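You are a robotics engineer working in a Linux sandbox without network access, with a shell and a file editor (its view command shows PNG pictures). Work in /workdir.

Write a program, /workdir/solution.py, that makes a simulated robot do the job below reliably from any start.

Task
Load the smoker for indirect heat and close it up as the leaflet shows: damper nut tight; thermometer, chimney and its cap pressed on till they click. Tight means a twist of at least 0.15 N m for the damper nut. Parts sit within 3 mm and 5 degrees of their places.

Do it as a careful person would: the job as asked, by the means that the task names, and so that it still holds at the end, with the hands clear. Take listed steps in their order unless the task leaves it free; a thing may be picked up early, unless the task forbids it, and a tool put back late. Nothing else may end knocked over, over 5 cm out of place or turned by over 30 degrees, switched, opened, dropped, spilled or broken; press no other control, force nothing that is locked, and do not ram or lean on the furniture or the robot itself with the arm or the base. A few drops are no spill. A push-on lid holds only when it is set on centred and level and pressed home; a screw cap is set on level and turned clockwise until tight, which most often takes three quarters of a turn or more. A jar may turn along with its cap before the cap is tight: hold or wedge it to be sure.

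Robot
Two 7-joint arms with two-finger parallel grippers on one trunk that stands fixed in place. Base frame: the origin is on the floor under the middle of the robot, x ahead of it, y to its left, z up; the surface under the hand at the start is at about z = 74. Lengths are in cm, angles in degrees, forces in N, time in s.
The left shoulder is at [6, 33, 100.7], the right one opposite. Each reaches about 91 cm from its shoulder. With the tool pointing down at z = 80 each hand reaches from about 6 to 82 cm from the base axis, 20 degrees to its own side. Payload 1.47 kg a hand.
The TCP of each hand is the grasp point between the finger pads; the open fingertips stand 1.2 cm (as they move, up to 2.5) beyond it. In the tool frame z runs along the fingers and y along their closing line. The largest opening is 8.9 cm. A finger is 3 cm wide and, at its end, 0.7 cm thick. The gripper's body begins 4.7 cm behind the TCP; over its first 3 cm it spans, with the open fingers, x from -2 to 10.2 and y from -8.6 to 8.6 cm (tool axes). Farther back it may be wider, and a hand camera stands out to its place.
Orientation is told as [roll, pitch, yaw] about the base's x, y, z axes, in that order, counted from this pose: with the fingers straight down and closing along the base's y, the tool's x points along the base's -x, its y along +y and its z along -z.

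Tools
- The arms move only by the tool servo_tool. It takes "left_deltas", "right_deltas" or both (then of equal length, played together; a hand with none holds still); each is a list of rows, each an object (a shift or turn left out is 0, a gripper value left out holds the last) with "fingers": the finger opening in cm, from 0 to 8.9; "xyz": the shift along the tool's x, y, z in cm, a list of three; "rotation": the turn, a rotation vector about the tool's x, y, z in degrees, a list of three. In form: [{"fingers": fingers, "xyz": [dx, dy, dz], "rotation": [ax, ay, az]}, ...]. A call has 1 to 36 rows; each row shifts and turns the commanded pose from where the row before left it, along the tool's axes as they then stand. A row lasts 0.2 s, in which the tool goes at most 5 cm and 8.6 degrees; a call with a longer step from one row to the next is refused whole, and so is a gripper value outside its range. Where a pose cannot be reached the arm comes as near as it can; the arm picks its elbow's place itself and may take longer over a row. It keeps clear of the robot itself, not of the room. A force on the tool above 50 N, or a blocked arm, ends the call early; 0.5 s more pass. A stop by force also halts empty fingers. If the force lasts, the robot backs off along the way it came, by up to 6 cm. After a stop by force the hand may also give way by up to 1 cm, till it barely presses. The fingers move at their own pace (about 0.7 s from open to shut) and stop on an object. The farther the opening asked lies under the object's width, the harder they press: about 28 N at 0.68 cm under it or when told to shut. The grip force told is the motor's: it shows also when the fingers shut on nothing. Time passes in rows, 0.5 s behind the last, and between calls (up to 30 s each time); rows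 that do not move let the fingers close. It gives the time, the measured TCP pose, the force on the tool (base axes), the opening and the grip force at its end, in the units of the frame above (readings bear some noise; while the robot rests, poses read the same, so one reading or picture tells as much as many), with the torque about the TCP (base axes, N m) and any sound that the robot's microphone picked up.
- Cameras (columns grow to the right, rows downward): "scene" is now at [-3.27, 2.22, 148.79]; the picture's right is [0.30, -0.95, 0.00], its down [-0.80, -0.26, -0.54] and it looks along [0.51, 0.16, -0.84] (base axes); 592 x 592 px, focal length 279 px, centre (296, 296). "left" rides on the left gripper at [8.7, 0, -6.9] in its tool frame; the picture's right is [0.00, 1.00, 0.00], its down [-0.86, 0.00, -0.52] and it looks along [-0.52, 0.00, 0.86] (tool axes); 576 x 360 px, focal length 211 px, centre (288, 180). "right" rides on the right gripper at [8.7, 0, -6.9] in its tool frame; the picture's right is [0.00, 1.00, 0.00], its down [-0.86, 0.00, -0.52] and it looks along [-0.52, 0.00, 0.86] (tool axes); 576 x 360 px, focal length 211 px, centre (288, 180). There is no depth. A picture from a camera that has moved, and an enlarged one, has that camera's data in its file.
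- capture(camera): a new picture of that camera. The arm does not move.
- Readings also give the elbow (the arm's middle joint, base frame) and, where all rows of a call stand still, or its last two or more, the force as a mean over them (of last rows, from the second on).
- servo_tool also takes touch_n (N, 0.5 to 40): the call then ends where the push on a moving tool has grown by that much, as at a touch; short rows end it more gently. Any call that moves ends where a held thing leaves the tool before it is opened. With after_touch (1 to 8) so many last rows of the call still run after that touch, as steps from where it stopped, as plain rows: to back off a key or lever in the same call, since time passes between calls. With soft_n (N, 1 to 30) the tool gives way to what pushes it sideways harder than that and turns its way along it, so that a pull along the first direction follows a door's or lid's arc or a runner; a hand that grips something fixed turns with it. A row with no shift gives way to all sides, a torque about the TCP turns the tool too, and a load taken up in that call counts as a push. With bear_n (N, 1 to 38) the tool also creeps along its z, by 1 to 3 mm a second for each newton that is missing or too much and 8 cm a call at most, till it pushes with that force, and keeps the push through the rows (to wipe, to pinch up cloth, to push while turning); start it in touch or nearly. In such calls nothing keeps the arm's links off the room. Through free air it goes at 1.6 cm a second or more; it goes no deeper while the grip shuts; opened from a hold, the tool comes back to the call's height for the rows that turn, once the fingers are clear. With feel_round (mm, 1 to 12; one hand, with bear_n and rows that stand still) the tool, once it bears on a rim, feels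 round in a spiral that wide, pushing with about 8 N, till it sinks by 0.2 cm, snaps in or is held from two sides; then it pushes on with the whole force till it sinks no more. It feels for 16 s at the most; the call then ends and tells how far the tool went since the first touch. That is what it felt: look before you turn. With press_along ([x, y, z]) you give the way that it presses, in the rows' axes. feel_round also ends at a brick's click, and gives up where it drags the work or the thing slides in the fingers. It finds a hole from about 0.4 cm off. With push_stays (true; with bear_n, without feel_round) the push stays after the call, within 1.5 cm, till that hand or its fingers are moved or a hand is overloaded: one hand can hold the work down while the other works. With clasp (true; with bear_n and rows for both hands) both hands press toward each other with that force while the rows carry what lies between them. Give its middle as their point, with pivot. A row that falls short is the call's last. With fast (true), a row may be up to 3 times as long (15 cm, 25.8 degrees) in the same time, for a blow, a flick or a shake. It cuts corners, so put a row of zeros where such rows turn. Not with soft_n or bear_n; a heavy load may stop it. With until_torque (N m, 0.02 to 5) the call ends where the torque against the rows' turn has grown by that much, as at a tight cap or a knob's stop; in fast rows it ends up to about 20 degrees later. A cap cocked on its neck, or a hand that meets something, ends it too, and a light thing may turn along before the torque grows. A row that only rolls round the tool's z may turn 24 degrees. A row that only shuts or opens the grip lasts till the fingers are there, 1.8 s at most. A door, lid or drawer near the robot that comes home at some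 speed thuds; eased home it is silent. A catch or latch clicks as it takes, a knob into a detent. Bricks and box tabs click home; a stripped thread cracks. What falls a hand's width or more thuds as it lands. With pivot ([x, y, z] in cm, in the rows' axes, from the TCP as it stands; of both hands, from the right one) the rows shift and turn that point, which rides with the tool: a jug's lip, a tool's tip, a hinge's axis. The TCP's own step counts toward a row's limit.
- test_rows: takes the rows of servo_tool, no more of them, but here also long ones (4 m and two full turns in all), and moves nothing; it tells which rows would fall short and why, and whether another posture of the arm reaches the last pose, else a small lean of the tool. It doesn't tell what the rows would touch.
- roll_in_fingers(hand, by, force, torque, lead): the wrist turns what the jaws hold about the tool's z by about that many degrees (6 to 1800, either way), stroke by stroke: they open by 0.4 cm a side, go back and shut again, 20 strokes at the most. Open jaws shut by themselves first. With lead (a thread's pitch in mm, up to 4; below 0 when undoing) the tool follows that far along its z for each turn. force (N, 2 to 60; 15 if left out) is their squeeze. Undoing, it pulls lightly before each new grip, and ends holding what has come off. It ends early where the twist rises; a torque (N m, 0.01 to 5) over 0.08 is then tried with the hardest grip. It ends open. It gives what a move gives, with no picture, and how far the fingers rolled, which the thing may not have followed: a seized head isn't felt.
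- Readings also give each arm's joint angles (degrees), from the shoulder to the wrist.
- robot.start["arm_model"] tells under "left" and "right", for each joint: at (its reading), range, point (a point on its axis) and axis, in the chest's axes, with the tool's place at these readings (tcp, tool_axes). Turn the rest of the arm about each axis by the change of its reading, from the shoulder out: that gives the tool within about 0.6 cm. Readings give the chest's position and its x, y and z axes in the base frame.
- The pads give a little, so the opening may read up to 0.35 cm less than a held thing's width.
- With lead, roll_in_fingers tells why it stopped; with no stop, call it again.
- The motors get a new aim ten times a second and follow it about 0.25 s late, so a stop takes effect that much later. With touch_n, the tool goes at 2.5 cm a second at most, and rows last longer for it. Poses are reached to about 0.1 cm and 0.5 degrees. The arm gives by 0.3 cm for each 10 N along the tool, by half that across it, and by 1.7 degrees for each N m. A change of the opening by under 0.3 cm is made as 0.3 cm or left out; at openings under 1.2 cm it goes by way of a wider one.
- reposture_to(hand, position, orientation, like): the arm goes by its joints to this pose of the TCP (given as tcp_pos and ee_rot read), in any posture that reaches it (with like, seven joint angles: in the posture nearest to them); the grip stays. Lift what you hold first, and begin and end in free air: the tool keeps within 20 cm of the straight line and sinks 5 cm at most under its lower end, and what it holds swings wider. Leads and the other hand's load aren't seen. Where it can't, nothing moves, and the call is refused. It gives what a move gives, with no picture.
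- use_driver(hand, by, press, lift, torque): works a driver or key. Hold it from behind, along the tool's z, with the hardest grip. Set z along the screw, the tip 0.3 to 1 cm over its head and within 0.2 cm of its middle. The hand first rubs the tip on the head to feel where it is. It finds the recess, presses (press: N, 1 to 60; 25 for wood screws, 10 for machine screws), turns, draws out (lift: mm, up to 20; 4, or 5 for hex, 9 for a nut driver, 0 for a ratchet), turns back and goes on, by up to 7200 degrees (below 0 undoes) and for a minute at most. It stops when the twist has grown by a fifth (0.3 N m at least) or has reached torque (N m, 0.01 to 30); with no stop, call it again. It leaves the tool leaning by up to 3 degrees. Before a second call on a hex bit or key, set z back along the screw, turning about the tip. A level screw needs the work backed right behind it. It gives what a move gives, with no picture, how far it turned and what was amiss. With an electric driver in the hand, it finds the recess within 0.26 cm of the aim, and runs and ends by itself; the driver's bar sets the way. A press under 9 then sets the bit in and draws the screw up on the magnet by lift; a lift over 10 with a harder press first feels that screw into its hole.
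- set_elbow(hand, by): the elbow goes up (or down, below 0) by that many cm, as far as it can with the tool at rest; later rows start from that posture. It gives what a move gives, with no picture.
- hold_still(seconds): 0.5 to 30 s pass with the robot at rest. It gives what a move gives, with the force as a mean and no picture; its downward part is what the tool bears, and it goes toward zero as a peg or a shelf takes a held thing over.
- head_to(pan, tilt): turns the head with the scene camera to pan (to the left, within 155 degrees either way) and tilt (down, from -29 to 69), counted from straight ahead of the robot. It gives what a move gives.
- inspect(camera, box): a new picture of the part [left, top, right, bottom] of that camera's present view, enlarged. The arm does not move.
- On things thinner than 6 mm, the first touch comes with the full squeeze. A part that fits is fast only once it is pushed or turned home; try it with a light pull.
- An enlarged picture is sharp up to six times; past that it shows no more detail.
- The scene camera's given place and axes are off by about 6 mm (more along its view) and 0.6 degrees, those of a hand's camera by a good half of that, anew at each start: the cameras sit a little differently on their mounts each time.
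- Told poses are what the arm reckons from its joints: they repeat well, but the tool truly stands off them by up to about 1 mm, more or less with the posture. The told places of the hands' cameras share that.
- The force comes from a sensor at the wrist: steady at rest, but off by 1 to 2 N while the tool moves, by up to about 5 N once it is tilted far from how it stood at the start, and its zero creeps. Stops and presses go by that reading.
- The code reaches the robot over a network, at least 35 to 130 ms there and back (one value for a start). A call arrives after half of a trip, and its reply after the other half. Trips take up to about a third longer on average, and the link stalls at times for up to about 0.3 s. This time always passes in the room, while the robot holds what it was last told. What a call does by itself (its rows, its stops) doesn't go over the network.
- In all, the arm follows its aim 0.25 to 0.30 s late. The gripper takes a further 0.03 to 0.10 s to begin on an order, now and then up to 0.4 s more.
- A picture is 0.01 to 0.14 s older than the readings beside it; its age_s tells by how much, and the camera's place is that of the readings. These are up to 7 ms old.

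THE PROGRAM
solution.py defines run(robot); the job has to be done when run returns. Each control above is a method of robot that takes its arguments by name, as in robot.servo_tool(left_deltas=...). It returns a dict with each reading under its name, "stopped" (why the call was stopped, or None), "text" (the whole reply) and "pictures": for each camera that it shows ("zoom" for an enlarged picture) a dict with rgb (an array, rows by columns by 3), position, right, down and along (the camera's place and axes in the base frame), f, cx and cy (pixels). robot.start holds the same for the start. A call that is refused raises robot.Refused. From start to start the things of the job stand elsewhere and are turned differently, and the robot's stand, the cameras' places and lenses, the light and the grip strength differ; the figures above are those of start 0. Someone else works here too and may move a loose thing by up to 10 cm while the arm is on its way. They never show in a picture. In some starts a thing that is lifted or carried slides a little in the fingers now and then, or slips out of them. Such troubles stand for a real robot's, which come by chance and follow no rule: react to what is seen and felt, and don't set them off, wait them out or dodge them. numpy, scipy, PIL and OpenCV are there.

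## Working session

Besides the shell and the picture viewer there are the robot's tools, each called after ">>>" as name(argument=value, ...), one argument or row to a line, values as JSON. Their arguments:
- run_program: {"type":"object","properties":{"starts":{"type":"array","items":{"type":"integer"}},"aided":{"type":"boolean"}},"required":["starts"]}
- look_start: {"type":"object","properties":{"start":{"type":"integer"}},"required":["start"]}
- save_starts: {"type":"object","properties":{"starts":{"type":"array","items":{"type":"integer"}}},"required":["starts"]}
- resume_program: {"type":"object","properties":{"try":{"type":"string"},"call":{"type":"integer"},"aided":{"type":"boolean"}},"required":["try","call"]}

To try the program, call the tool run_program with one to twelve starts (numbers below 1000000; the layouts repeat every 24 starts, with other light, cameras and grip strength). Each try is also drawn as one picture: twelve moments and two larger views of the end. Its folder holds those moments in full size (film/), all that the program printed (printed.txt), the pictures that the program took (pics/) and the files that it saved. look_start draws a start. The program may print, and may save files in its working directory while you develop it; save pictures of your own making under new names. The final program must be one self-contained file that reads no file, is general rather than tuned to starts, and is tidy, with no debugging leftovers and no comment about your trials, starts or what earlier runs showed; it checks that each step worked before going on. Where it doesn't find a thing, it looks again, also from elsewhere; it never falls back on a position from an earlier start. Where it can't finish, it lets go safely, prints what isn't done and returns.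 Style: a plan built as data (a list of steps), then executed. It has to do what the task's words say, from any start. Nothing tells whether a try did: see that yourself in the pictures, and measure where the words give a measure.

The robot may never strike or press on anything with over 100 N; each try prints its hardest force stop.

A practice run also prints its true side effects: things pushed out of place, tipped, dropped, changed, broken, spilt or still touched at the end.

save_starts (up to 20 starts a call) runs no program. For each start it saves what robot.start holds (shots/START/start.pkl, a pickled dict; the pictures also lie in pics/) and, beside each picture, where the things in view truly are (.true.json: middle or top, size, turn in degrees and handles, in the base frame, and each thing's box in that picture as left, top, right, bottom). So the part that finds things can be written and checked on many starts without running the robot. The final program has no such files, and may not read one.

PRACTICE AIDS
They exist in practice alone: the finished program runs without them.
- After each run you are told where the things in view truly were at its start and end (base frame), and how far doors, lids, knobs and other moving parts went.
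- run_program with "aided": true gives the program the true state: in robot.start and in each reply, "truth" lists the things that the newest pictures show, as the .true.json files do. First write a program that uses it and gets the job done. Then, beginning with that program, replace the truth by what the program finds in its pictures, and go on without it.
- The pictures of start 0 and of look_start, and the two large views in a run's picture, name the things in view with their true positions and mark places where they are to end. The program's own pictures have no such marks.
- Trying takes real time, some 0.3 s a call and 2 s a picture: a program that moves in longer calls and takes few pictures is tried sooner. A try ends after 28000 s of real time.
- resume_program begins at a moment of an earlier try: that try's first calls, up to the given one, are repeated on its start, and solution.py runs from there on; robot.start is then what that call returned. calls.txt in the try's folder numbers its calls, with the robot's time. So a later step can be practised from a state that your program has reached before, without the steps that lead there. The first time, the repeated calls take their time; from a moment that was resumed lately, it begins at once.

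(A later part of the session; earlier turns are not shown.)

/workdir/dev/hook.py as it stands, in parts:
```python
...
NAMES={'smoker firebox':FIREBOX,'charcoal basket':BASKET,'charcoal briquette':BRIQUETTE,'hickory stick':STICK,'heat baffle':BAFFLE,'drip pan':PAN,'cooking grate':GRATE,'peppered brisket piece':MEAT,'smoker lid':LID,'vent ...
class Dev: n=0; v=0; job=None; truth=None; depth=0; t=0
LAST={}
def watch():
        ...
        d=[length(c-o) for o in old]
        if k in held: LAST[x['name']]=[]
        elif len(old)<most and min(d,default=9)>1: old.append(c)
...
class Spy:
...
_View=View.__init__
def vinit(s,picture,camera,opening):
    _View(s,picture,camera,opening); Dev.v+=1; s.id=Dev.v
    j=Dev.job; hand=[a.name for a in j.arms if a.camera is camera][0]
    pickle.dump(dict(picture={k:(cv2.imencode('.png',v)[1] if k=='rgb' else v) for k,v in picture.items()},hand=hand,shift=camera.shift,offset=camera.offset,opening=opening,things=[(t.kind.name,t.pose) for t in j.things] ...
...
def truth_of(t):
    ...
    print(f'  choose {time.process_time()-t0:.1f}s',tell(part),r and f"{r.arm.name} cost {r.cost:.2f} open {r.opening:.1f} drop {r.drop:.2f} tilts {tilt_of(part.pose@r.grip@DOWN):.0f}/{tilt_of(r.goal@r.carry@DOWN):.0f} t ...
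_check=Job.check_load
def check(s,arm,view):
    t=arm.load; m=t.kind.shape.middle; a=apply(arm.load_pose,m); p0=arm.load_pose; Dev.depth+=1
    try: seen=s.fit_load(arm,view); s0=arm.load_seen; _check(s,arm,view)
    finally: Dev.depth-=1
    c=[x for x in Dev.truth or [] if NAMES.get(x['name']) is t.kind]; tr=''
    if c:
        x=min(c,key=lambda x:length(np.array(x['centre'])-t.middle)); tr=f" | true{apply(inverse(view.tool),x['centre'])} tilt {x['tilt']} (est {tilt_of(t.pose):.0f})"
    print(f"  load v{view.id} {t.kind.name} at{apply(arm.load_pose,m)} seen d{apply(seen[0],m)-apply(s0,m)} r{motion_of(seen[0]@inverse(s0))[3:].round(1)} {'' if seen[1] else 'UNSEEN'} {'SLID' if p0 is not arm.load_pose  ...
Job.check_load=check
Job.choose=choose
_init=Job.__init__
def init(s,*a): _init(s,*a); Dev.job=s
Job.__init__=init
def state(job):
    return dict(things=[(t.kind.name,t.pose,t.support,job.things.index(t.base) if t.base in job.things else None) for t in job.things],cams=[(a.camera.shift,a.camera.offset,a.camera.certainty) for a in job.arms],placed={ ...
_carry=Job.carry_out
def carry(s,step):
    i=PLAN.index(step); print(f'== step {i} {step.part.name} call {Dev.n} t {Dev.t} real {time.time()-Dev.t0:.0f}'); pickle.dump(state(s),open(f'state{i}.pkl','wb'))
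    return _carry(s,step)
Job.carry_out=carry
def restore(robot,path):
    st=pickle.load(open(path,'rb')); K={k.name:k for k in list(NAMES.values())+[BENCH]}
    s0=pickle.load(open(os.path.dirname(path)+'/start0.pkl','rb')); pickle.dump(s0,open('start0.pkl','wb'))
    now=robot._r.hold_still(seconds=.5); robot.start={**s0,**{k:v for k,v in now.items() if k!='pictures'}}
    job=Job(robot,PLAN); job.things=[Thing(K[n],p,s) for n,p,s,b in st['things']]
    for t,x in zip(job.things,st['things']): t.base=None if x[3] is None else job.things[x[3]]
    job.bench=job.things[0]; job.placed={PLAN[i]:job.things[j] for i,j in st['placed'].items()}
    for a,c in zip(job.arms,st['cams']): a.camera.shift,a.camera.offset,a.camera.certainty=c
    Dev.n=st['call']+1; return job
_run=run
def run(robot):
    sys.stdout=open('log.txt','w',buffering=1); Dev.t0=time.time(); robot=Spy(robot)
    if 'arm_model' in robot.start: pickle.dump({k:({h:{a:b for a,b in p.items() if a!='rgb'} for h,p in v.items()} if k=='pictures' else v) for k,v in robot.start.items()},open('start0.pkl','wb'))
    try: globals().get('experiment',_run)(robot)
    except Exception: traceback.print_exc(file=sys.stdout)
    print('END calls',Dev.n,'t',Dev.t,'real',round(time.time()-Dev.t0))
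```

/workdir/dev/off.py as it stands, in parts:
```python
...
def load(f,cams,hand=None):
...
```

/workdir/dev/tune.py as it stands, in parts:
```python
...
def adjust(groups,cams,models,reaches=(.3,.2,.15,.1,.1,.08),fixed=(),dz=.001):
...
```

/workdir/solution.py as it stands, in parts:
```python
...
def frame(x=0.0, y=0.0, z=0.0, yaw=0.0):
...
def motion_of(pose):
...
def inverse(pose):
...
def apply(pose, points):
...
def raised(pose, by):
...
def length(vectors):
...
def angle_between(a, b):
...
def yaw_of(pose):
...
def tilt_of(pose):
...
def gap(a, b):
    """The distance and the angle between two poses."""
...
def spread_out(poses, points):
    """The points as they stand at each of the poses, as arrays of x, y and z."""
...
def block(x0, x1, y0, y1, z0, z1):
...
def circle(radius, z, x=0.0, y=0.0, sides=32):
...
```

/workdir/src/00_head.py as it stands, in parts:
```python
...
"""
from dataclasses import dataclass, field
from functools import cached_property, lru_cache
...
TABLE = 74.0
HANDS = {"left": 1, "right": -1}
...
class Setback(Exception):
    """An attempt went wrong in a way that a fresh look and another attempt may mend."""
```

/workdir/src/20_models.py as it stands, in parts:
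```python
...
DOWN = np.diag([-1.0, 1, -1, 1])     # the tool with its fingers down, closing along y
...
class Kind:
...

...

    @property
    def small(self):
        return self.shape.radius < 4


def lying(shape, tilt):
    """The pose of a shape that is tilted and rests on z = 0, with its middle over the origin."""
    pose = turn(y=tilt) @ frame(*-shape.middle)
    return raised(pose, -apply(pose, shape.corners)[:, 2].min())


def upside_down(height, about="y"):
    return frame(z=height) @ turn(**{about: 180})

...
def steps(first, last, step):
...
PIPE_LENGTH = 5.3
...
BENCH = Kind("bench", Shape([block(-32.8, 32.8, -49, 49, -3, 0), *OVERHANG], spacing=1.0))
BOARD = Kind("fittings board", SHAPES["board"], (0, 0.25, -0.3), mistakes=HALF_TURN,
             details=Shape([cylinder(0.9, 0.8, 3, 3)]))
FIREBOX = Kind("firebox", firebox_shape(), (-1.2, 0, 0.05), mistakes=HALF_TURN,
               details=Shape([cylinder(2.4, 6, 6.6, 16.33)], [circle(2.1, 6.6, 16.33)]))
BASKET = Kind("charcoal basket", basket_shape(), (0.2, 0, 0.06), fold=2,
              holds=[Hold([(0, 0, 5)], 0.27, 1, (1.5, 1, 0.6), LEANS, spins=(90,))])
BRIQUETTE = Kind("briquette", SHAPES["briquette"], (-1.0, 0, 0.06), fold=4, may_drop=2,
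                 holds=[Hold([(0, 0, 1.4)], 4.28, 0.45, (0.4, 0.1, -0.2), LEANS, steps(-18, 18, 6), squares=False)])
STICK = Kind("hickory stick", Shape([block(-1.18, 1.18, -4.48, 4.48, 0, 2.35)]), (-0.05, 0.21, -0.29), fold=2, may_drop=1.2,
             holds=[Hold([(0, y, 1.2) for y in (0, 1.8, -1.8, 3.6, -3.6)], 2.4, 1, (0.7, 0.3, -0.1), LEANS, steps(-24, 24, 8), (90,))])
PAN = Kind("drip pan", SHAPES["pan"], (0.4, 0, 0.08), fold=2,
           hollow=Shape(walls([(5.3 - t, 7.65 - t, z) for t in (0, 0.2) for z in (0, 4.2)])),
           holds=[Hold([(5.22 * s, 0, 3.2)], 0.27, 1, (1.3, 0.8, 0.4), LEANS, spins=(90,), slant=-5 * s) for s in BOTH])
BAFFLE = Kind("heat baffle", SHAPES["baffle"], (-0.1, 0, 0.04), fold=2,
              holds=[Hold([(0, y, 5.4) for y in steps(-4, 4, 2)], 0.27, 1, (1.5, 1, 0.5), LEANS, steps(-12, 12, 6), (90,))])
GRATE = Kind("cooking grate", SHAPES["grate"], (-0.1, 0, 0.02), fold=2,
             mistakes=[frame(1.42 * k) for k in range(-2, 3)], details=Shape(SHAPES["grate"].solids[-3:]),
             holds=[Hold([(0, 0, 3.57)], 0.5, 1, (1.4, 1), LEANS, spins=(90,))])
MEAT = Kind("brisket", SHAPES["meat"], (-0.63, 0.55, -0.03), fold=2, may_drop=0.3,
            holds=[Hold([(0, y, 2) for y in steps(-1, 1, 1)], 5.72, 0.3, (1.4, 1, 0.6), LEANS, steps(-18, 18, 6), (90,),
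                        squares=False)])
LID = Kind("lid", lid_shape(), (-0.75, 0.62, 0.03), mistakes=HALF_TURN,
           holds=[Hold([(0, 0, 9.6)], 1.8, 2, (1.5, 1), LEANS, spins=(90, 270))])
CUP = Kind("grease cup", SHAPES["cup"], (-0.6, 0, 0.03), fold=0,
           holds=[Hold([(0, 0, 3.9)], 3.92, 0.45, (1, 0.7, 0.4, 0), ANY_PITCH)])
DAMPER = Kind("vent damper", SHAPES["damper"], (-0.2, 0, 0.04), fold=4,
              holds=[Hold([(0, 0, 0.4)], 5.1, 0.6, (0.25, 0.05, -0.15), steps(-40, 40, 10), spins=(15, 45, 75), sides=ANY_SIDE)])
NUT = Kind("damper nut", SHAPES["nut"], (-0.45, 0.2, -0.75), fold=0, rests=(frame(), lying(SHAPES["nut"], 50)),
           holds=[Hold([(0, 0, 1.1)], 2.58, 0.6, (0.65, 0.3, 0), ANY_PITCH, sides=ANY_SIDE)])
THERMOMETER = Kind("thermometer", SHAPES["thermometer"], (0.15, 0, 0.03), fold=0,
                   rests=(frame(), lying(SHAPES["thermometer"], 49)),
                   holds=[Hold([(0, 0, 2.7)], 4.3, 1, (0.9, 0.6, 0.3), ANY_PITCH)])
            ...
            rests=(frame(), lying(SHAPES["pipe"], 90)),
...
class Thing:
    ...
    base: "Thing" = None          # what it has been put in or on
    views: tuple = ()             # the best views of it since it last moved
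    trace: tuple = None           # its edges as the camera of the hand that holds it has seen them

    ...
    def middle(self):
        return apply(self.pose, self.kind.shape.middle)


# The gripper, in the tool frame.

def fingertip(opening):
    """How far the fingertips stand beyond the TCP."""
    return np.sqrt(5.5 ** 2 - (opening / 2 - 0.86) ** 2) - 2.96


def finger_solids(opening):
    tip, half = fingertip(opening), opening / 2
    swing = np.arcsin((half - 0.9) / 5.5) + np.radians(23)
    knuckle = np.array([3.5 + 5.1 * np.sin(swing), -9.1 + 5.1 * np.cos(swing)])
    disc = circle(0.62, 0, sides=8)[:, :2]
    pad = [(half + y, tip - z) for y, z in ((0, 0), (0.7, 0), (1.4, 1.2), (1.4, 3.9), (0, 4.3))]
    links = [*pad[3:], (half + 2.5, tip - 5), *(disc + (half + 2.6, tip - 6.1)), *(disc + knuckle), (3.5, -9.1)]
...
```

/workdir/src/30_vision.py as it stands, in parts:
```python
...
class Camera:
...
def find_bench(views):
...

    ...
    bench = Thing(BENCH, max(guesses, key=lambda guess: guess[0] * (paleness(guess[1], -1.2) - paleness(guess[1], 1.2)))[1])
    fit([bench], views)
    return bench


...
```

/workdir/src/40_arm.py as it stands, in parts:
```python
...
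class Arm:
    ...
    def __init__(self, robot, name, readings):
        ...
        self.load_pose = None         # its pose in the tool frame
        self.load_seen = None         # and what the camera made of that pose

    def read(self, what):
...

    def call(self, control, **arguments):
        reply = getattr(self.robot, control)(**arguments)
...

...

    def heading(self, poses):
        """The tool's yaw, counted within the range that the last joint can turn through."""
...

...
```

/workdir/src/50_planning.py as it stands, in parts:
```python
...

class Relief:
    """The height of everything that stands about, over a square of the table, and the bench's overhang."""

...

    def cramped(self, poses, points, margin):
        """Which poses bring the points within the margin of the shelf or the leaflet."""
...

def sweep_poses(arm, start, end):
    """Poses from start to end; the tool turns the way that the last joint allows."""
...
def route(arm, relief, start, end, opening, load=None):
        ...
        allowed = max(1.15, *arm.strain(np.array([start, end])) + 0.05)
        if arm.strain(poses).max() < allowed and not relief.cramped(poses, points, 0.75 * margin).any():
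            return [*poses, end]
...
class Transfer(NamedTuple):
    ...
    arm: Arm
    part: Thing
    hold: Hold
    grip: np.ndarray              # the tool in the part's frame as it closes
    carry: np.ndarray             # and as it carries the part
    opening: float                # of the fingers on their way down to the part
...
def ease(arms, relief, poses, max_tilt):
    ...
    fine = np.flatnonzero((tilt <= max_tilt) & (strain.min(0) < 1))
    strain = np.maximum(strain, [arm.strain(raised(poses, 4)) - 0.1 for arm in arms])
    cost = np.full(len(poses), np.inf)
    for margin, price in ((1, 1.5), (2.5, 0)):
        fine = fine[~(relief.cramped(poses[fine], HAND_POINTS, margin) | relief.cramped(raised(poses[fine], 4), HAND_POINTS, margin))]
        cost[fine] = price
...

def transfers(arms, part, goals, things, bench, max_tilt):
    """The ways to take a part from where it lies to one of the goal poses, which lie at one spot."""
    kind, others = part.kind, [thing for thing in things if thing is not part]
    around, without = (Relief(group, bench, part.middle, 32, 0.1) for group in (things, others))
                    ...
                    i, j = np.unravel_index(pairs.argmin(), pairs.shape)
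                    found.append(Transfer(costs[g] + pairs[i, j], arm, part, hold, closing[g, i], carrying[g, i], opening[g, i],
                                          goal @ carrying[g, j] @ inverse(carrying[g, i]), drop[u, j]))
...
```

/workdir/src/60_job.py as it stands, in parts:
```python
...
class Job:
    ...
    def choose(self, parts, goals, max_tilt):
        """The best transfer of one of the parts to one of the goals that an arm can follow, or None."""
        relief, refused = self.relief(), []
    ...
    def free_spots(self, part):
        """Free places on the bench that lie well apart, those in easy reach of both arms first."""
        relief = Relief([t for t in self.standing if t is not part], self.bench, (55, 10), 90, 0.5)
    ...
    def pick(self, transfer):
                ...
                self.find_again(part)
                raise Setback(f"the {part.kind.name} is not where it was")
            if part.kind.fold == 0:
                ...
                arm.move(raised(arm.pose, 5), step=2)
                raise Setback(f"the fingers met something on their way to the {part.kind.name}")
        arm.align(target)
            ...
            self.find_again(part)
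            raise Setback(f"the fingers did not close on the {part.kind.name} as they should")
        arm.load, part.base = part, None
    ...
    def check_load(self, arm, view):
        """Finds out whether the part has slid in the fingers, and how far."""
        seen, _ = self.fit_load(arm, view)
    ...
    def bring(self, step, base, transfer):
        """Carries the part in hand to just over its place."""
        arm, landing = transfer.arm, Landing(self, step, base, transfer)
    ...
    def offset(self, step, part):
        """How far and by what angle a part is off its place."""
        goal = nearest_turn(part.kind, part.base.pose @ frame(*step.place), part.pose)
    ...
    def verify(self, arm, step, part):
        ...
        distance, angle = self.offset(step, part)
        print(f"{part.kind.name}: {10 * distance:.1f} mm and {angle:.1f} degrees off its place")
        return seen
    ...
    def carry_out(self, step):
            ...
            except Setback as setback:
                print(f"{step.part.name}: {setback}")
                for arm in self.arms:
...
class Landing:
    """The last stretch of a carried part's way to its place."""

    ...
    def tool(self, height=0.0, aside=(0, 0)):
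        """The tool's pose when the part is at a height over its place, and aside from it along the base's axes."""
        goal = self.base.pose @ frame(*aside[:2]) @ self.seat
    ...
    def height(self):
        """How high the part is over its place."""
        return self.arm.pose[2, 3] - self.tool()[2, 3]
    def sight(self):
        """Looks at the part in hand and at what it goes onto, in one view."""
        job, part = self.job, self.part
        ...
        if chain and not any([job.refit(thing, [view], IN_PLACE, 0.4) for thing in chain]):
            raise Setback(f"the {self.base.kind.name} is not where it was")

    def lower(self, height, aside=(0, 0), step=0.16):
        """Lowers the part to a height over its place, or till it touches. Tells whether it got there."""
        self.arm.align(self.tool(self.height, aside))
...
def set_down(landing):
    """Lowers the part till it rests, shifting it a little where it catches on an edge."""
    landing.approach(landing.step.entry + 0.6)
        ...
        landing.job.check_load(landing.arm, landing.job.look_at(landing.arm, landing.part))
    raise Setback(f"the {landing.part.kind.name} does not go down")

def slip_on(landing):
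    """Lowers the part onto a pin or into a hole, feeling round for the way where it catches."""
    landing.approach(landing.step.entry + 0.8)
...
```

```bash
cd /workdir; cp -r src /tmp/src_old
cat > src/60_scene.py <<'E'
# ------------------------------------------------------------------------------------------- scene

SEEN = 0.3                        # the least support of a thing that is where it is taken to be
CLEARLY = 0.2                     # the gain in support from which a thing counts as having moved
SEARCH_ORDER = [[FIREBOX, LID], [BASKET, PAN, GRATE, BOARD, MEAT, STICK], [BAFFLE],
                [BRIQUETTE, CUP, DAMPER, NUT, THERMOMETER, PIPE, CAP]]
FLOORS = {BOARD: 0.8, FIREBOX: 2.9, PAN: 0.15, GRATE: 0.47, LID: 6.2}
PARKED = {name: frame(26, 52 * side, 110, 100 * side) @ DOWN for name, side in HANDS.items()}


class Scene:
    """What stands on the bench, and the arms that move about over it and look at it."""

    def __init__(self, robot, kinds):
        readings = dict(robot.start)
        self.arms = [Arm(robot, name, readings) for name in HANDS]
        self.bench = Thing(BENCH, frame(), found=False)
        self.inventory = [self.bench] + [Thing(kind, frame(), found=False) for kind in kinds]

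    @property
    def things(self):
        return [thing for thing in self.inventory if all(link.found for link in thing.stack)]

    @property
    def standing(self):
        return [thing for thing in self.things if all(thing is not arm.load for arm in self.arms)]

    def besides(self, thing):
        return [other for other in self.things if other is not thing]

    def relief(self, without=None):
        return Relief([thing for thing in self.standing if thing is not without], self.bench, (55, 10), 90, 0.5)

    def relocate(self, thing, pose):
        """Moves a thing in the model, and with it all that rests on it."""
        for other in self.inventory:
            if other.base is thing:
                self.relocate(other, pose @ inverse(thing.pose) @ other.pose)
        thing.pose = pose

    # Getting about.

    def go(self, arm, pose, opening=None):
        """Takes an arm to a pose, round and over everything known, once the other arm is out of the way."""
        if pose is not PARKED[arm.name]:
            self.make_way(arm)
        poses = route(arm, self.relief(), arm.pose, pose, max(arm.opening, opening or 0), arm.load_points)
        if poses is None or not arm.can_follow(poses):
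            raise Setback(f"there is no way for the {arm.name} arm")
        arm.move(*poses, opening=opening)

    def make_way(self, arm):
        for other in self.arms:
            if other is not arm:
                self.park(other)

    def parked(self, arm):
        return gap(arm.pose, PARKED[arm.name])[0] < 3

    def park(self, arm):
        if not self.parked(arm):
            self.go(arm, PARKED[arm.name])
            arm.unwind()

    def hover_over(self, arm, pose, height):
        """The highest pose, up to a height over the given one, that suits the arm and is clear of the shelf."""
        poses = np.array([raised(pose, h) for h in [*np.arange(height, HEAD_ROOM, -0.5), HEAD_ROOM]])
        fine = (arm.strain(poses) < 1.05) & ~cramped(self.bench, poses, HAND_POINTS, 1.6)
        return poses[np.argmax(fine) if fine.any() else -1]

    # Looking.

    def survey(self, aside=0.0):
        """Looks down on the whole bench and finds whatever is not known yet."""
        views = []
        for arm, spots in zip(self.arms, ((22, 50), (-28, -2))):
            views += self.overhead(arm, [(41 + aside, y + aside, 95 * arm.side) for y in spots])
        if not self.bench.found:
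            for arm in self.arms:
                arm.camera.learn_from_fingers([view for view in views if view.camera is arm.camera])
            self.bench.pose, self.bench.found = find_bench(views), True
        x, y = self.bench.pose[:2, 3]
        for arm, spots in zip(self.arms[::-1], ((-14, -38), (36, 10))):
            views += self.overhead(arm, [(x + 13 - aside, y + spot + aside, 180) for spot in spots])
        fit([self.bench], views)
        self.take_stock(views, (x - 36, y - 60), (x + 34, y + 60))
        fit([thing for thing in self.standing if thing.kind in (FIREBOX, LID, BASKET, PAN, STICK) and not thing.base],
            views, self.things, calibrate=True)
        for thing in self.standing[1:]:
            if not thing.base and thing.views:
                fit([thing], thing.views, self.things, reach=0.3)

    def overhead(self, arm, spots):
        views = []
        for x, y, heading in spots:
            pose = looking_at(np.array([x, y, TABLE]), 39, heading, 90)
            if self.bench.found:
                self.go(arm, pose, 8.9)
            else:
                arm.move(*sweep_poses(arm, arm.pose, pose), opening=8.9)
            views += [arm.look(), arm.look(block(-18, 18, -18, 18, 0, 0) + (x, y, TABLE))]
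        return views

    def look_round(self, point, radius, count):
        """Views of what lies within a radius of a point, from as many different sides as asked."""
        relief, views = self.relief(), []
        poses = np.array([looking_at(point, max(22, 1.8 * radius) + farther, heading, elevation)
                          for farther, heading, elevation in product((0, 8), range(0, 360, 20), (90, 75, 60, 48))])
        eyes, targets = (poses @ CAMERA_MOUNT)[:, :3, 3], point + block(-1.5, 1.5, -1.5, 1.5, 0.5, 0.5)
        screens = [thing for thing in self.standing if length(thing.middle - point) > 2]
        costs = np.array([4 * hidden_by(screens, targets, eye).mean() for eye in eyes])
        costs[(relief.hand_lift(poses, 8.9, 2) > -2) | cramped(self.bench, poses, HAND_POINTS, 3)] = np.inf
        costs += length(eyes - point) / 20 + (tilt_of(poses @ DOWN) / 60) ** 2
        for _ in range(count + 3):
            totals = np.array([costs + arm.effort(poses) for arm in self.arms])
            which, index = np.unravel_index(totals.argmin(), totals.shape)
            if len(views) == count or not np.isfinite(totals.min()):
                break
            costs += 3 * np.clip(1 - angle_between(eyes - point, eyes[index] - point) / 40, 0, 1)
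            with suppress(Setback):
                self.go(self.arms[which], poses[index], 8.9)
                views.append(self.arms[which].look(point + radius * np.vstack([np.eye(3), -np.eye(3)])))
        if not views:
            raise Setback("there is nowhere to look from")
        return views

    def shows(self, views, thing):
        """Whether the views take in enough of a thing's place to tell if it is there."""
        spans = [span.sum() for _, _, span in visible_edges(thing, views, self.things).values()]
        return max(spans, default=0) > 2.5 * thing.kind.shape.radius

    def refit(self, thing, views, spread=ON_TABLE, reach=0.7, keep=True):
        """Improves a thing's pose by new views. Tells whether they show it within about reach of where it was.

        Its earlier views go on counting unless the new ones clearly show it elsewhere.
        """
        others, trial = self.besides(thing), Thing(thing.kind, thing.pose)
        before = support_of(trial, visible_edges(trial, views, others))
        fit([trial], views, others, spread, reach)
        thing.support = trial.support
        if trial.support < SEEN:
            return False
        if thing.views and (trial.support < before + CLEARLY or length(trial.middle - thing.middle) < 0.3):
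            views, trial.pose = best_views([*thing.views, *views], thing.middle, 6), thing.pose
            fit([trial], views, others, spread, 0.3)
        else:
            thing.views = ()
        if keep:
            thing.views = views
        self.relocate(thing, trial.pose)
        return True

    def take_stock(self, views, low, high, floors=()):
        """Forgets loose things that the views no longer show, and searches them for the missing ones."""
        for thing in self.standing[1:]:
            near = best_views(views, thing.middle, 4)
            if not thing.base and sum(self.shows([view], thing) for view in near) >= 2:
                thing.found = self.refit(thing, near)
        for kinds, least in product(SEARCH_ORDER, (0.55, 0.43, 0.33)):
            missing = [thing for thing in self.inventory if not thing.found and thing.kind in kinds]
            if missing:
                boards = [(t, TABLE + FLOORS[BOARD]) for t in self.things if t.kind is BOARD and BRIQUETTE in kinds]
                for find in search([thing.kind for thing in missing], views, self.things, low, high,
                                   [(self.bench, TABLE), *boards, *floors], least):
                    thing = next(thing for thing in missing if thing.kind is find.kind and not thing.found)
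                    self.relocate(thing, find.pose)
                    thing.found, thing.support, thing.views = True, find.support, best_views(views, find.middle, 5)

    def floors_near(self, point, within):
        """The level surfaces near a point, as (the thing each belongs to, height)."""
        return [(thing, thing.pose[2, 3] + FLOORS[thing.kind]) for thing in self.standing
                if thing.kind in FLOORS and length((thing.middle - point)[:2]) < thing.kind.shape.radius + within]

    def examine(self, thing):
        """Finds out from close by, and from several sides, just how a thing lies."""
        small = thing.kind.small
        views = self.look_round(thing.middle, thing.kind.shape.radius + 3 * small, 2 + small)
        if small:
            heights = [TABLE] + [height for _, height in self.floors_near(thing.middle, 2)]
            pose_freely(thing, views, self.besides(thing), heights)
            thing.views = views
        if thing.support < SEEN if small else not self.refit(thing, views):
            self.look_for(thing)
            raise Setback(f"the {thing.kind.name} is not where it was")

    def look_for(self, thing):
        """Searches round the place of a thing that is no longer there. Returns the views."""
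        near, radius = thing.middle, 13 + thing.kind.shape.radius
        thing.found, thing.base = False, None
        floors = [floor for floor in self.floors_near(near, 12) if floor[0].kind is not BOARD]
        views = self.look_round(np.array([*near[:2], TABLE + 3]), radius, 3)
        self.take_stock(views, near[:2] - radius - 8, near[:2] + radius + 8, floors)
        return views

    def find(self, candidates):
        """Those of the things whose place is known, surveying the bench afresh while there are none."""
        for aside in (None, 4, -4):
            if aside:
                self.survey(aside)
            found = [thing for thing in candidates if thing in self.things]
            if found:
                return found
        raise Setback(f"the {candidates[0].kind.name} is nowhere to be seen")
E
cat > src/70_job.py <<'E'
# --------------------------------------------------------------------------------------------- job

class Step(NamedTuple):
    part: Kind
    onto: Kind
    place: tuple                  # of the part's origin, in the frame of what it goes onto
    seat: Callable                # how it is brought home
    entry: float = 0              # the height over its place at which it has to fit in
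    max_tilt: float = 35          # of the tool while it does that
    detour: tuple = (0, 0)        # how far aside it comes down to that height
    peek: float = 0               # how far aside a big part waits while the camera looks past it


IN_HAND, SLID = (0.4, 0.05, 0.5, 1, 8, 1), (1, 0.2, 1, 4, 25, 4)
IN_PLACE = (0.4, 0.4, 0.001, 0.01, 0.01, 4)
NUDGES = [(0, 0), (0, 0.14), (0, -0.14), (0.22, 0), (-0.22, 0), (0, 0.28), (0, -0.28),
          *product((0.25, -0.25), (0.2, -0.2)), (0, 0.07), (0, -0.07), (0, 0.42), (0, -0.42), (0.42, 0), (-0.42, 0)]
ATTEMPTS = 6


class Job:
    """Works through a plan."""

    def __init__(self, robot, plan):
        self.plan, self.scene = plan, Scene(robot, [FIREBOX, BOARD] + [step.part for step in plan])
        self.placed = {}          # the thing that each finished step has put in its place

    # Planning.

    def options(self, parts, goals, max_tilt):
        scene = self.scene
        found = [way for part in parts for way in transfers(scene.arms, part, goals, scene.things, max_tilt)]
        return sorted(found, key=lambda transfer: transfer.cost + 0.3 * scene.parked(transfer.arm))

    def choose(self, parts, goals, max_tilt):
        """The best transfer of one of the parts to one of the goals that an arm can follow, or None."""
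        scene, refused = self.scene, []
        for transfer in self.options(parts, goals, max_tilt):
            arm, part = transfer.arm, transfer.part
            pick, place = transfer.origin @ transfer.grip, raised(transfer.goal @ transfer.carry, transfer.drop)
            if any(arm is other and max(gap(pick, a)[1], gap(place, b)[1]) < 14 for other, a, b in refused):
                continue
            scene.make_way(arm)
            above_pick, above_place = scene.hover_over(arm, pick, 7), scene.hover_over(arm, place, 7)
            there = route(arm, scene.relief(), arm.pose, above_pick, transfer.opening)
            onward = there and route(arm, scene.relief(part), above_pick, above_place, transfer.hold.width,
                                     apply(inverse(transfer.carry), part.kind.shape.surface))
            if onward and arm.can_follow([*there, pick]) and arm.can_follow([*there, *onward, place]):
                return transfer
            refused.append((arm, pick, place))
            if len(refused) == 20:
                break
        return None

    def free_spots(self, part):
        """Free places on the bench that lie well apart, those in easy reach of both arms first."""
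        bench, relief = self.scene.bench, self.scene.relief(part)
        radius = length((part.kind.shape.corners - part.kind.shape.middle)[:, :2]).max()
        spots = np.array([bench.pose @ frame(x, y) for x, y in product(range(-30, 18, 2), range(-46, 47, 2))
                          if abs(x) + radius < 31 and abs(y) + radius < 47])
        room = np.vstack([circle(r, 0.1) for r in np.arange(0.5, radius + 2)])
        spots = spots[relief.lift(spots, room, 1) <= 0]
        costs = length(spots[:, :2, 3] - (40, 0)) + 3 * relief.lift(spots, circle(radius + 5, 0), 2)
        chosen = []
        for spot in spots[np.argsort(costs)]:
            if all(gap(spot, other)[0] > 9 for other in chosen):
                chosen.append(spot)
        return chosen

    def staging(self, part, goal, max_tilt):
        """A transfer that sets a part down where and how it can be gripped for its goal."""
        kind, others = part.kind, self.scene.besides(part)
        for spot, rest in product(self.free_spots(part)[:6], kind.rests):
            yaws = (0,) if kind.fold == 0 and not tilt_of(rest) else range(0, 360 // (kind.fold or 1), 45)
            trials = [Thing(kind, spot @ frame(yaw=yaw) @ rest) for yaw in yaws]
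            if self.options([part], [trial.pose for trial in trials], 70):
                useful = [t.pose for t in trials if transfers(self.scene.arms, t, [goal], [*others, t], max_tilt)]
                transfer = useful and self.choose([part], useful, 70)
                if transfer:
                    return transfer
        raise Setback(f"there is no way to grip the {kind.name}")

    # Handling.

    def pick(self, transfer):
        scene, arm, part, hold = self.scene, transfer.arm, transfer.part, transfer.hold
        scene.go(arm, scene.hover_over(arm, part.pose @ transfer.grip, 7), transfer.opening)
        for height in (HEAD_ROOM, 0):
            if not scene.refit(part, [arm.look_at(part)], reach=0.6):
                scene.look_for(part)
                raise Setback(f"the {part.kind.name} is not where it was")
            scene.relocate(part, nearest_turn(part.kind, part.pose, transfer.origin))
            target = raised(part.pose @ transfer.grip, height)
            arm.align(raised(target, arm.pose[2, 3] - target[2, 3]))
            if arm.feel_to(target, 4) > 0.3:
                arm.move(scene.hover_over(arm, arm.pose, 5), step=2)
                scene.look_for(part)
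                raise Setback(f"the fingers met something on their way to the {part.kind.name}")
        arm.align(target)
        arm.set_fingers(hold.width - hold.squeeze)
        if not arm.grips() or abs(arm.opening - hold.width) > 0.4:
            arm.set_fingers(transfer.opening)
            arm.move(scene.hover_over(arm, arm.pose, 6), step=2)
            scene.look_for(part)
            raise Setback(f"the fingers did not close on the {part.kind.name} as they should")
        slack = (inverse(arm.pose) @ part.pose - inverse(transfer.grip))[:3, 3]
        arm.take(part, frame(slack[0], 0, slack[2]) @ inverse(transfer.carry))
        if np.allclose(transfer.grip, transfer.carry):
            part.trace = trace_of(part, arm.look_at(part), scene.things)
        arm.move(raised(arm.pose, 1), step=0.5)
        arm.move(scene.hover_over(arm, raised(arm.pose, -1), 4), step=1.5)
        self.check_load(arm, arm.look_at(part))

    def check_load(self, arm, view):
        """Finds out whether the part has slid in the fingers, and how far."""
        part, others = arm.load, self.scene.besides(arm.load)
        before = support_of(part, visible_edges(part, [view], others))
        for trace, spread, reach in ((part.trace, IN_HAND, 0.9), (None, SLID, 1.8)):
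            trial = Thing(part.kind, part.pose, trace=trace)
            fit([trial], [view], others, spread, reach, view.tool[:3, :3])
            if trial.support > max(before + CLEARLY, 0.5):
                arm.take(part, inverse(view.tool) @ nearest_turn(part.kind, trial.pose, part.pose))
            if max(trial.support, before) > 0.5:
                break
        part.trace = trace_of(part, view, others)

    def bring(self, step, base, transfer):
        """Carries the part in hand to just over its place."""
        scene, arm, landing = self.scene, transfer.arm, Landing(self, step, base, transfer)
        lowest = landing.tool(transfer.drop, step.detour)
        above = scene.hover_over(arm, lowest, max(scene.relief().lift(lowest[None], arm.load_points, 1)[0] + 1.5, 5))
        scene.go(arm, above @ frame(-step.peek))
        landing.sight()
        arm.align(landing.tool(above[2, 3] - landing.tool()[2, 3], step.detour))
        return landing

    def let_go(self, arm):
        arm.release()
        arm.set_fingers(release_opening(arm.opening))
        arm.move(raised(arm.pose, 2), step=0.7)
        arm.move(self.scene.hover_over(arm, raised(arm.pose, -2), 8), step=2)

    def set_aside(self, transfer):
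        """Sets the part in hand down at the transfer's goal, as a loose thing."""
        arm, part = transfer.arm, transfer.part
        landing = self.bring(Step(part.kind, BENCH, (), set_down), self.scene.bench, transfer)
        landing.lower(transfer.drop or -0.5)
        self.let_go(arm)
        part.pose = transfer.goal
        if not self.scene.refit(part, [arm.look_at(part)]):
            self.scene.look_for(part)

    # Checking.

    def offset(self, step, part):
        """How far and by what angle a part is off its place."""
        goal = nearest_turn(part.kind, part.base.pose @ frame(*step.place), part.pose)
        return length(apply(goal, part.kind.shape.middle) - part.middle), gap(goal, part.pose)[1]

    def verify(self, step, part, views):
        """Makes sure that a part sits in its place, from more sides if the views leave a doubt."""
        scene = self.scene
        scene.relocate(part, nearest_turn(part.kind, part.base.pose @ frame(*step.place), part.pose))
        part.views = ()
        seen = scene.refit(part, views, IN_PLACE, 0.4)
        distance, angle = self.offset(step, part)
        if not seen or part.support < 0.5 or distance > 0.17 or angle > 3:
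            views = views + scene.look_round(part.middle, part.kind.shape.radius + 2, 2)
            part.views = ()
            seen = scene.refit(part, views, ANY_WAY)
            distance, angle = self.offset(step, part)
        print(f"{part.kind.name}: {10 * distance:.1f} mm and {angle:.1f} degrees off its place")
        if not seen:
            scene.look_for(part)
            raise Setback(f"the {part.kind.name} is not in its place")
        if distance > 0.4 or angle > 6:
            part.base = None
            raise Setback(f"the {part.kind.name} is off its place")

    # The steps.

    def attempt(self, step):
        scene = self.scene
        base = scene.find([thing for thing in scene.inventory if thing.kind is step.onto])[0]
        parts = scene.find([t for t in scene.inventory if t.kind is step.part and t not in self.placed.values()])
        if step.part not in (BRIQUETTE, STICK):
            scene.examine(parts[0])
        goal = base.pose @ frame(*step.place)
        transfer = self.choose(parts, [goal], step.max_tilt)
        if not transfer:
            transfer = self.staging(parts[0], goal, step.max_tilt)
            with self.holding(transfer):
                self.set_aside(transfer)
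            return
        with self.holding(transfer):
            step.seat(self.bring(step, base, transfer))
            self.let_go(transfer.arm)
        transfer.part.base = base
        self.verify(step, transfer.part, [transfer.arm.look_at(transfer.part)])
        self.placed[step] = transfer.part

    @contextmanager
    def holding(self, transfer):
        """Picks the part up. After a setback it is put back, or looked for if it has left the fingers."""
        arm, part = transfer.arm, transfer.part
        try:
            self.pick(transfer)
            yield
        except Setback:
            if arm.load and arm.grips():
                with suppress(Lost):
                    arm.move(self.scene.hover_over(arm, arm.pose, max(transfer.goal[2, 3] + 8 - part.pose[2, 3], 3)), step=1.5)
                    self.set_aside(transfer._replace(goal=transfer.origin, drop=0))
            if arm.load:
                self.let_go(arm)
                self.scene.look_for(part)
            raise

    def work(self):
        self.scene.survey()
        for step in self.plan:
            self.carry_out(step)

    def carry_out(self, step):
        for _ in range(ATTEMPTS):
            try:
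                self.attempt(step)
            except Setback as setback:
                print(f"{step.part.name}: {setback}")
            if step in self.placed:
                return
        raise Setback(f"the {step.part.name} could not be put in its place")


class Landing:
    """The last stretch of a carried part's way to its place."""

    def __init__(self, job, step, base, transfer):
        self.job, self.step, self.base, self.transfer = job, step, base, transfer
        self.arm, self.part = transfer.arm, transfer.part
        self.seat = inverse(base.pose) @ transfer.goal

    def tool(self, height=0.0, aside=(0, 0)):
        """The tool's pose when the part is at a height over its place, and aside from it along the base's axes."""
        goal = self.base.pose @ frame(*aside) @ self.seat
        if self.part.kind.fold == 0:
            goal = nearest_turn(self.part.kind, goal, goal @ self.transfer.carry @ self.arm.load_pose)
        return raised(goal @ inverse(self.arm.load_pose), height)

    @property
    def height(self):
        """How high the part is over its place."""
        return self.arm.pose[2, 3] - self.tool()[2, 3]

    def sight(self):
        """Looks at the part in hand and at what it goes onto, in one view."""
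        scene, part = self.job.scene, self.part
        near = np.vstack([apply(part.pose, part.kind.shape.hull), part.middle + block(-6, 6, -6, 6, -5, -5)])
        view = self.arm.look(near if part.kind.small else None)
        self.job.check_load(self.arm, view)
        shown = [thing for thing in self.base.stack if thing is not scene.bench and scene.shows([view], thing)]
        if shown and not any([scene.refit(thing, [view], IN_PLACE, 0.4, keep=False) for thing in shown]):
            raise Setback(f"the {self.base.kind.name} is not where it was")

    def lower(self, height, aside=(0, 0), step=0.16):
        """Lowers the part to a height over its place, or till it touches. Tells whether it got there."""
        self.arm.align(self.tool(self.height, aside))
        if self.height > height:
            self.arm.feel_to(self.tool(height, aside), 3, step)
        return self.height < max(height, 0) + 0.3

    def approach(self, over):
        """Comes down to just over the height at which the part has to fit in, for a last, close look."""
        height = max(self.step.entry + over, self.transfer.drop)
        if self.height > height + 1 and self.lower(height, self.step.detour, 0.4) and not self.step.peek:
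            self.sight()


def set_down(landing):
    """Lowers the part till it rests, shifting it a little where it catches on an edge."""
    landing.approach(0.6)
    for nudge in NUDGES:
        if landing.lower(landing.transfer.drop or -0.3, nudge):
            return
        landing.arm.move(raised(landing.arm.pose, 0.6), step=0.6)
        landing.job.check_load(landing.arm, landing.arm.look_at(landing.part))
    raise Setback(f"the {landing.part.kind.name} does not go down")


def slip_on(landing):
    """Lowers the part onto a pin or into a hole, feeling round for the way where it catches."""
    arm, entry, depth = landing.arm, landing.step.entry, landing.transfer.drop or -0.3
    landing.approach(0.8)
    for _ in range(3):
        if landing.lower(depth):
            return
        arm.bear_down(6, feel=4)
        if landing.height < entry - 0.3:
            arm.feel_to(raised(arm.pose, depth - landing.height), 3, 0.16)
            if landing.height < landing.transfer.drop + 0.3:
                return
        arm.move(landing.tool(entry + 0.8), step=0.5)
        landing.sight()
    raise Setback(f"the {landing.part.kind.name} does not go down")


def thread_on(landing):
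    raise NotImplementedError


def press_on(landing):
    raise NotImplementedError


PLAN = [
    Step(BASKET, FIREBOX, (-7.2, 0, 2.9), set_down, 6.9),
    *(Step(BRIQUETTE, BASKET, (x, y, 0.4), set_down, 1.3)
      for x, y in ((-2.62, 0), (2.62, 0), (-2.62, 5.03), (-2.62, -5.03), (2.62, 5.03), (2.62, -5.03))),
    *(Step(STICK, BASKET, (x, 0, 3.2), set_down) for x in (-2.62, 2.62)),
    Step(PAN, FIREBOX, (7.2, 0, 2.9), set_down, 6.9),
    Step(BAFFLE, FIREBOX, (0, 0, 2.9), set_down, 6.9),
    Step(CUP, FIREBOX, (16.33, 0, 4.25), slip_on, 2.35, detour=(0.7, 0)),
    Step(GRATE, FIREBOX, (0, 0, 9.8), set_down, 2.5),
    Step(MEAT, FIREBOX, (7.2, 0, 10.27), set_down),
    Step(LID, FIREBOX, (0, 0, 11.5), set_down, 0.8, peek=4),
    Step(DAMPER, LID, (-7.5, 0, 6.2), slip_on, 2.1),
    Step(NUT, LID, (-7.5, 0, 7.0), thread_on, 1.3, max_tilt=1),
    Step(THERMOMETER, LID, (6.6, -4.2, 6.2), press_on, 2.0),
    Step(PIPE, LID, (8.8, 4, 6.2), press_on, 1.3, max_tilt=50),
    Step(CAP, LID, (8.8, 4, 6.2 + PIPE_LENGTH - 0.96), press_on, 1.0),
]


def run(robot):
    Job(robot, PLAN).work()
E
rm src/60_job.py; python - <<'E'
import re
def edit(p,pairs):
    s=open(p).read()
    for a,b in pairs:
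        assert s.count(a)==1,(p,a,s.count(a)); s=s.replace(a,b)
    open(p,'w').write(s)
edit('src/00_head.py',[("from dataclasses import dataclass, field","from contextlib import contextmanager, suppress\nfrom dataclasses import dataclass")])
edit('src/20_models.py',[('''    views: tuple = () ''','''    found: bool = True
    views: tuple = () '''),
('''        return apply(self.pose, self.kind.shape.middle)
''','''        return apply(self.pose, self.kind.shape.middle)

    @property
    def stack(self):
        """What it rests on, from the bottom up, and itself."""
        return [*(self.base.stack if self.base else []), self]


def nearest_turn(kind, pose, like):
    """Of the poses in which a part looks the same as in the given one, the nearest to another."""
    if kind.fold:
        turns = pose @ kind.symmetries
    else:
        turns = np.array([pose @ flip @ frame(yaw=yaw_of(inverse(pose @ flip) @ like)) for flip in kind.flips])
    return turns[np.argmax(np.einsum("nij,ij->n", turns[:, :3, :3], like[:3, :3]))]
'''),
("fold=4, may_drop=2,","fold=4, may_drop=2.6,"),("fold=2, may_drop=1.2,","fold=2, may_drop=1.6,"),("(-0.6, 0, 0.03), fold=0,","(-0.6, 0, 0.03), fold=0, may_drop=1.7,")])
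edit('src/30_vision.py',[("    fit([bench], views)\n    return bench\n","    fit([bench], views)\n    return bench.pose\n")])
edit('src/40_arm.py',[("        self.load_seen = None         # and what the camera made of that pose\n",""),
('''    def call(self, control''','''    @property
    def load_points(self):
        return apply(self.load_pose, self.load.kind.shape.surface) if self.load else None

    def take(self, part, pose):
        """Notes that the fingers hold a part at a pose in the tool frame."""
        self.load, self.load_pose = part, pose
        part.pose, part.base, part.views = self.pose @ pose, None, ()

    def release(self):
        self.load.trace, self.load = None, None

    def call(self, control'''),
('''    def heading(self''','''    def look_at(self, thing):
        shape = thing.kind.shape
        return self.look(apply(thing.pose, shape.middle + 1.4 * (shape.hull - shape.middle)))

    def effort(self, poses):
        """What it takes the arm to go to each of the poses; infinity for those near its limits."""
        strain, turns = self.strain(poses), self.heading(poses)[0] - self.heading(self.pose)[0]
        ways = length(poses[:, :3, 3] - self.pose[:3, 3])
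        return np.where(strain < 0.9, strain + ways / 60 + np.abs(turns) / 200, np.inf)

    def heading(self''')])
s=open('src/50_planning.py').read()
a=s.index('    def cramped(self'); b=s.index('def sweep_poses')
s=s[:a]+'''
def cramped(bench, poses, points, margin):
    """Which poses bring the points within the margin of the shelf or the leaflet."""
    x, y, z = spread_out(inverse(bench.pose) @ poses, points)
    beyond_edge = x > 21.9 - margin + 0.31 * np.maximum(z - 19, 0)
    return np.any(beyond_edge & (np.abs(y) < 22.4 + margin) & (z > 15.5 - margin), axis=1)


'''+s[b:]
s=s.replace("relief.cramped(","cramped(relief.bench, ")
s=s.replace("class Relief:","HEAD_ROOM = 2.5                   # the hand comes straight down to a part, and leaves it, from at least this height\n\n\nclass Relief:")
s=s.replace("    part: Thing\n    hold: Hold\n","    part: Thing\n    origin: np.ndarray            # where it lies\n    hold: Hold\n").replace("arm, part, hold, closing[g, i]","arm, part, part.pose, hold, closing[g, i]")
s=s.replace("def transfers(arms, part, goals, things, bench, max_tilt):","def transfers(arms, part, goals, things, max_tilt):").replace("    kind, others = part.kind, [thing for thing in things if thing is not part]","    kind, bench, others = part.kind, things[0], [thing for thing in things if thing is not part]")
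s=s.replace("raised(poses, 4)","raised(poses, HEAD_ROOM)").replace("raised(poses[fine], 4)","raised(poses[fine], HEAD_ROOM)")
open('src/50_planning.py','w').write(s)

s=open('dev/hook.py').read()
a=s.index('_check=Job.check_load'); 
s=s[:a]+'''_check=Job.check_load
def check(s,arm,view):
    t=arm.load; m=t.kind.shape.middle; p0=arm.load_pose; Dev.depth+=1; b=support_of(t,visible_edges(t,[view],s.scene.things))
    try: _check(s,arm,view)
    finally: Dev.depth-=1
    c=[x for x in Dev.truth or [] if NAMES.get(x['name']) is t.kind]; tr=''
    if c:
        x=min(c,key=lambda x:length(np.array(x['centre'])-t.middle)); tr=f" | true{apply(inverse(view.tool),x['centre'])} tilt {x['tilt']} (est {tilt_of(t.pose):.0f})"
    print(f"  load v{view.id} {t.kind.name} at{apply(arm.load_pose,m)} s{b:.2f} {f'SLID d{apply(arm.load_pose,m)-apply(p0,m)} r{motion_of(arm.load_pose@inverse(p0))[3:].round(1)}' if p0 is not arm.load_pose else ''}{tr}")
Job.check_load=check
Job.choose=choose
_refit=Scene.refit
def refit(s,t,views,*a,**k):
    m0=t.middle; Dev.depth+=1
    try: r=_refit(s,t,views,*a,**k)
    finally: Dev.depth-=1
    print(f"  refit v{','.join(str(v.id) for v in views)} {t.kind.name} {'' if r else 'GONE '}s{t.support:.2f} n{len(t.views)} at{t.middle} yaw {yaw_of(t.pose):.1f} tilt {tilt_of(t.pose):.1f} d{t.middle-m0}{truth_of(t)}"); return r
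Scene.refit=refit
_init=Job.__init__
def init(s,*a): _init(s,*a); Dev.job=s.scene; Dev.J=s
Job.__init__=init
def state(job):
    I=job.scene.inventory
    return dict(things=[(t.kind.name,t.pose,t.support,I.index(t.base) if t.base else None,t.found,[getattr(v,'path',None) for v in t.views]) for t in I],cams=[(a.camera.shift,a.camera.offset,a.camera.certainty) for a in job.scene.arms],placed={PLAN.index(s):I.index(t) for s,t in job.placed.items()},call=Dev.n,v=Dev.v)
_attempt=Job.attempt
def attempt(s,step):
    i=PLAN.index(step); Dev.tries[i]=Dev.tries.get(i,0)+1
    print(f'== step {i} {step.part.name} call {Dev.n} t {Dev.t} real {time.time()-Dev.t0:.0f}'); pickle.dump(state(s),open(f"state{i}{'' if Dev.tries[i]==1 else '_%d'%Dev.tries[i]}.pkl",'wb'))
    return _attempt(s,step)
Job.attempt=attempt; Dev.tries={}
_verify=Job.verify
def verify(s,step,part,views):
    try: return _verify(s,step,part,views)
    finally:
        c=[x for x in Dev.truth or [] if NAMES.get(x['name']) is part.kind]; b=[x for x in Dev.truth or [] if NAMES.get(x['name']) is step.onto]
        if c and b:
            x=min(c,key=lambda x:length(np.array(x['centre'])-part.middle)); B=[t for t in s.scene.inventory if t.kind is step.onto][0]
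            P=nearest_turn(B.kind,frame(*b[0]['centre'][:2],b[0]['foot_top_z'][0],b[0]['yaw']),B.pose)@frame(-B.kind.shape.middle[0])
            d=apply(inverse(P),x['centre'])-step.place-[0,0,x['size'][2]/2]
            print(f"  TRUE offset {part.kind.name} {d} yaw {(x['yaw']-b[0]['yaw']+45)%90-45:.0f} tilt {x['tilt']}")
Job.verify=verify
def restore(robot,path):
    st=pickle.load(open(path,'rb'))
    s0=pickle.load(open(os.path.dirname(path)+'/start0.pkl','rb')); pickle.dump(s0,open('start0.pkl','wb'))
    now=robot._r.hold_still(seconds=.5); robot.start={**s0,**{k:v for k,v in now.items() if k!='pictures'}}
    job=Job(robot,PLAN); sc=job.scene; I=sc.inventory; seen={}
    for a,c in zip(sc.arms,st['cams']): a.camera.shift,a.camera.offset,a.camera.certainty=c
    def view(p):
        if p not in seen:
            d=pickle.load(open(p,'rb')); d['picture']['rgb']=cv2.imdecode(d['picture']['rgb'],1); v=seen[p]=View.__new__(View); _View(v,d['picture'],sc.arms[d['hand']=='right'].camera,d['opening']); v.id=-int(p[-7:-4]); v.path=p
        return seen[p]
    for t,x in zip(I,st['things']): t.pose,t.support,t.base,t.found,t.views=x[1],x[2],None if x[3] is None else I[x[3]],x[4],[view(p) for p in x[5]]
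    job.placed={PLAN[i]:I[j] for i,j in st['placed'].items()}
    Dev.n=st['call']+1; return job
_run=run
def run(robot):
    sys.stdout=open('log.txt','w',buffering=1); Dev.t0=time.time(); robot=Spy(robot)
    if 'arm_model' in robot.start: pickle.dump({k:({h:{a:b for a,b in p.items() if a!='rgb'} for h,p in v.items()} if k=='pictures' else v) for k,v in robot.start.items()},open('start0.pkl','wb'))
    try: globals().get('experiment',_run)(robot)
    except Exception: traceback.print_exc(file=sys.stdout)
    print('END calls',Dev.n,'t',Dev.t,'real',round(time.time()-Dev.t0))
'''
s=s.replace("s.id=Dev.v\n","s.id=Dev.v; s.path=os.path.abspath(f'v{Dev.v:03d}.pkl')\n")
s=s.replace("        if k in held: LAST[x['name']]=[]","        if k in held or Dev.job and any(t.kind is k and t.base and length(t.middle-c)<1.5 for t in Dev.job.things) and len(old)==most==1 and min(d)>3: LAST[x['name']]=[]")
open('dev/hook.py','w').write(s)
open('dev/e1.py','w').write('''ATTEMPTS=4
def experiment(robot):
    job=Job(robot,PLAN); job.scene.survey()
    for s in PLAN[:16]: job.carry_out(s)
    pickle.dump(state(job),open('state16.pkl','wb')); print('call',Dev.n)
''')
E
cat dev/build.py; python dev/build.py dev/hook.py dev/e1.py; python -m pyflakes solution.py 2>&1 | head
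```

```text
import glob,sys
files=sorted(glob.glob('/workdir/src/[0-9]*.py'))
src='\n\n'.join(open(f).read().rstrip('\n')+'\n' for f in files)
open('/workdir/dev/sol.py','w').write(src)
if len(sys.argv)>1:
    extra=''.join('\n\n'+open(f).read() for f in sys.argv[1:] if f!='final')
    open('/workdir/solution.py','w').write(src+extra)
print(src.count('\n'),'lines')
1859 lines
python3.13: No module named pyflakes
```

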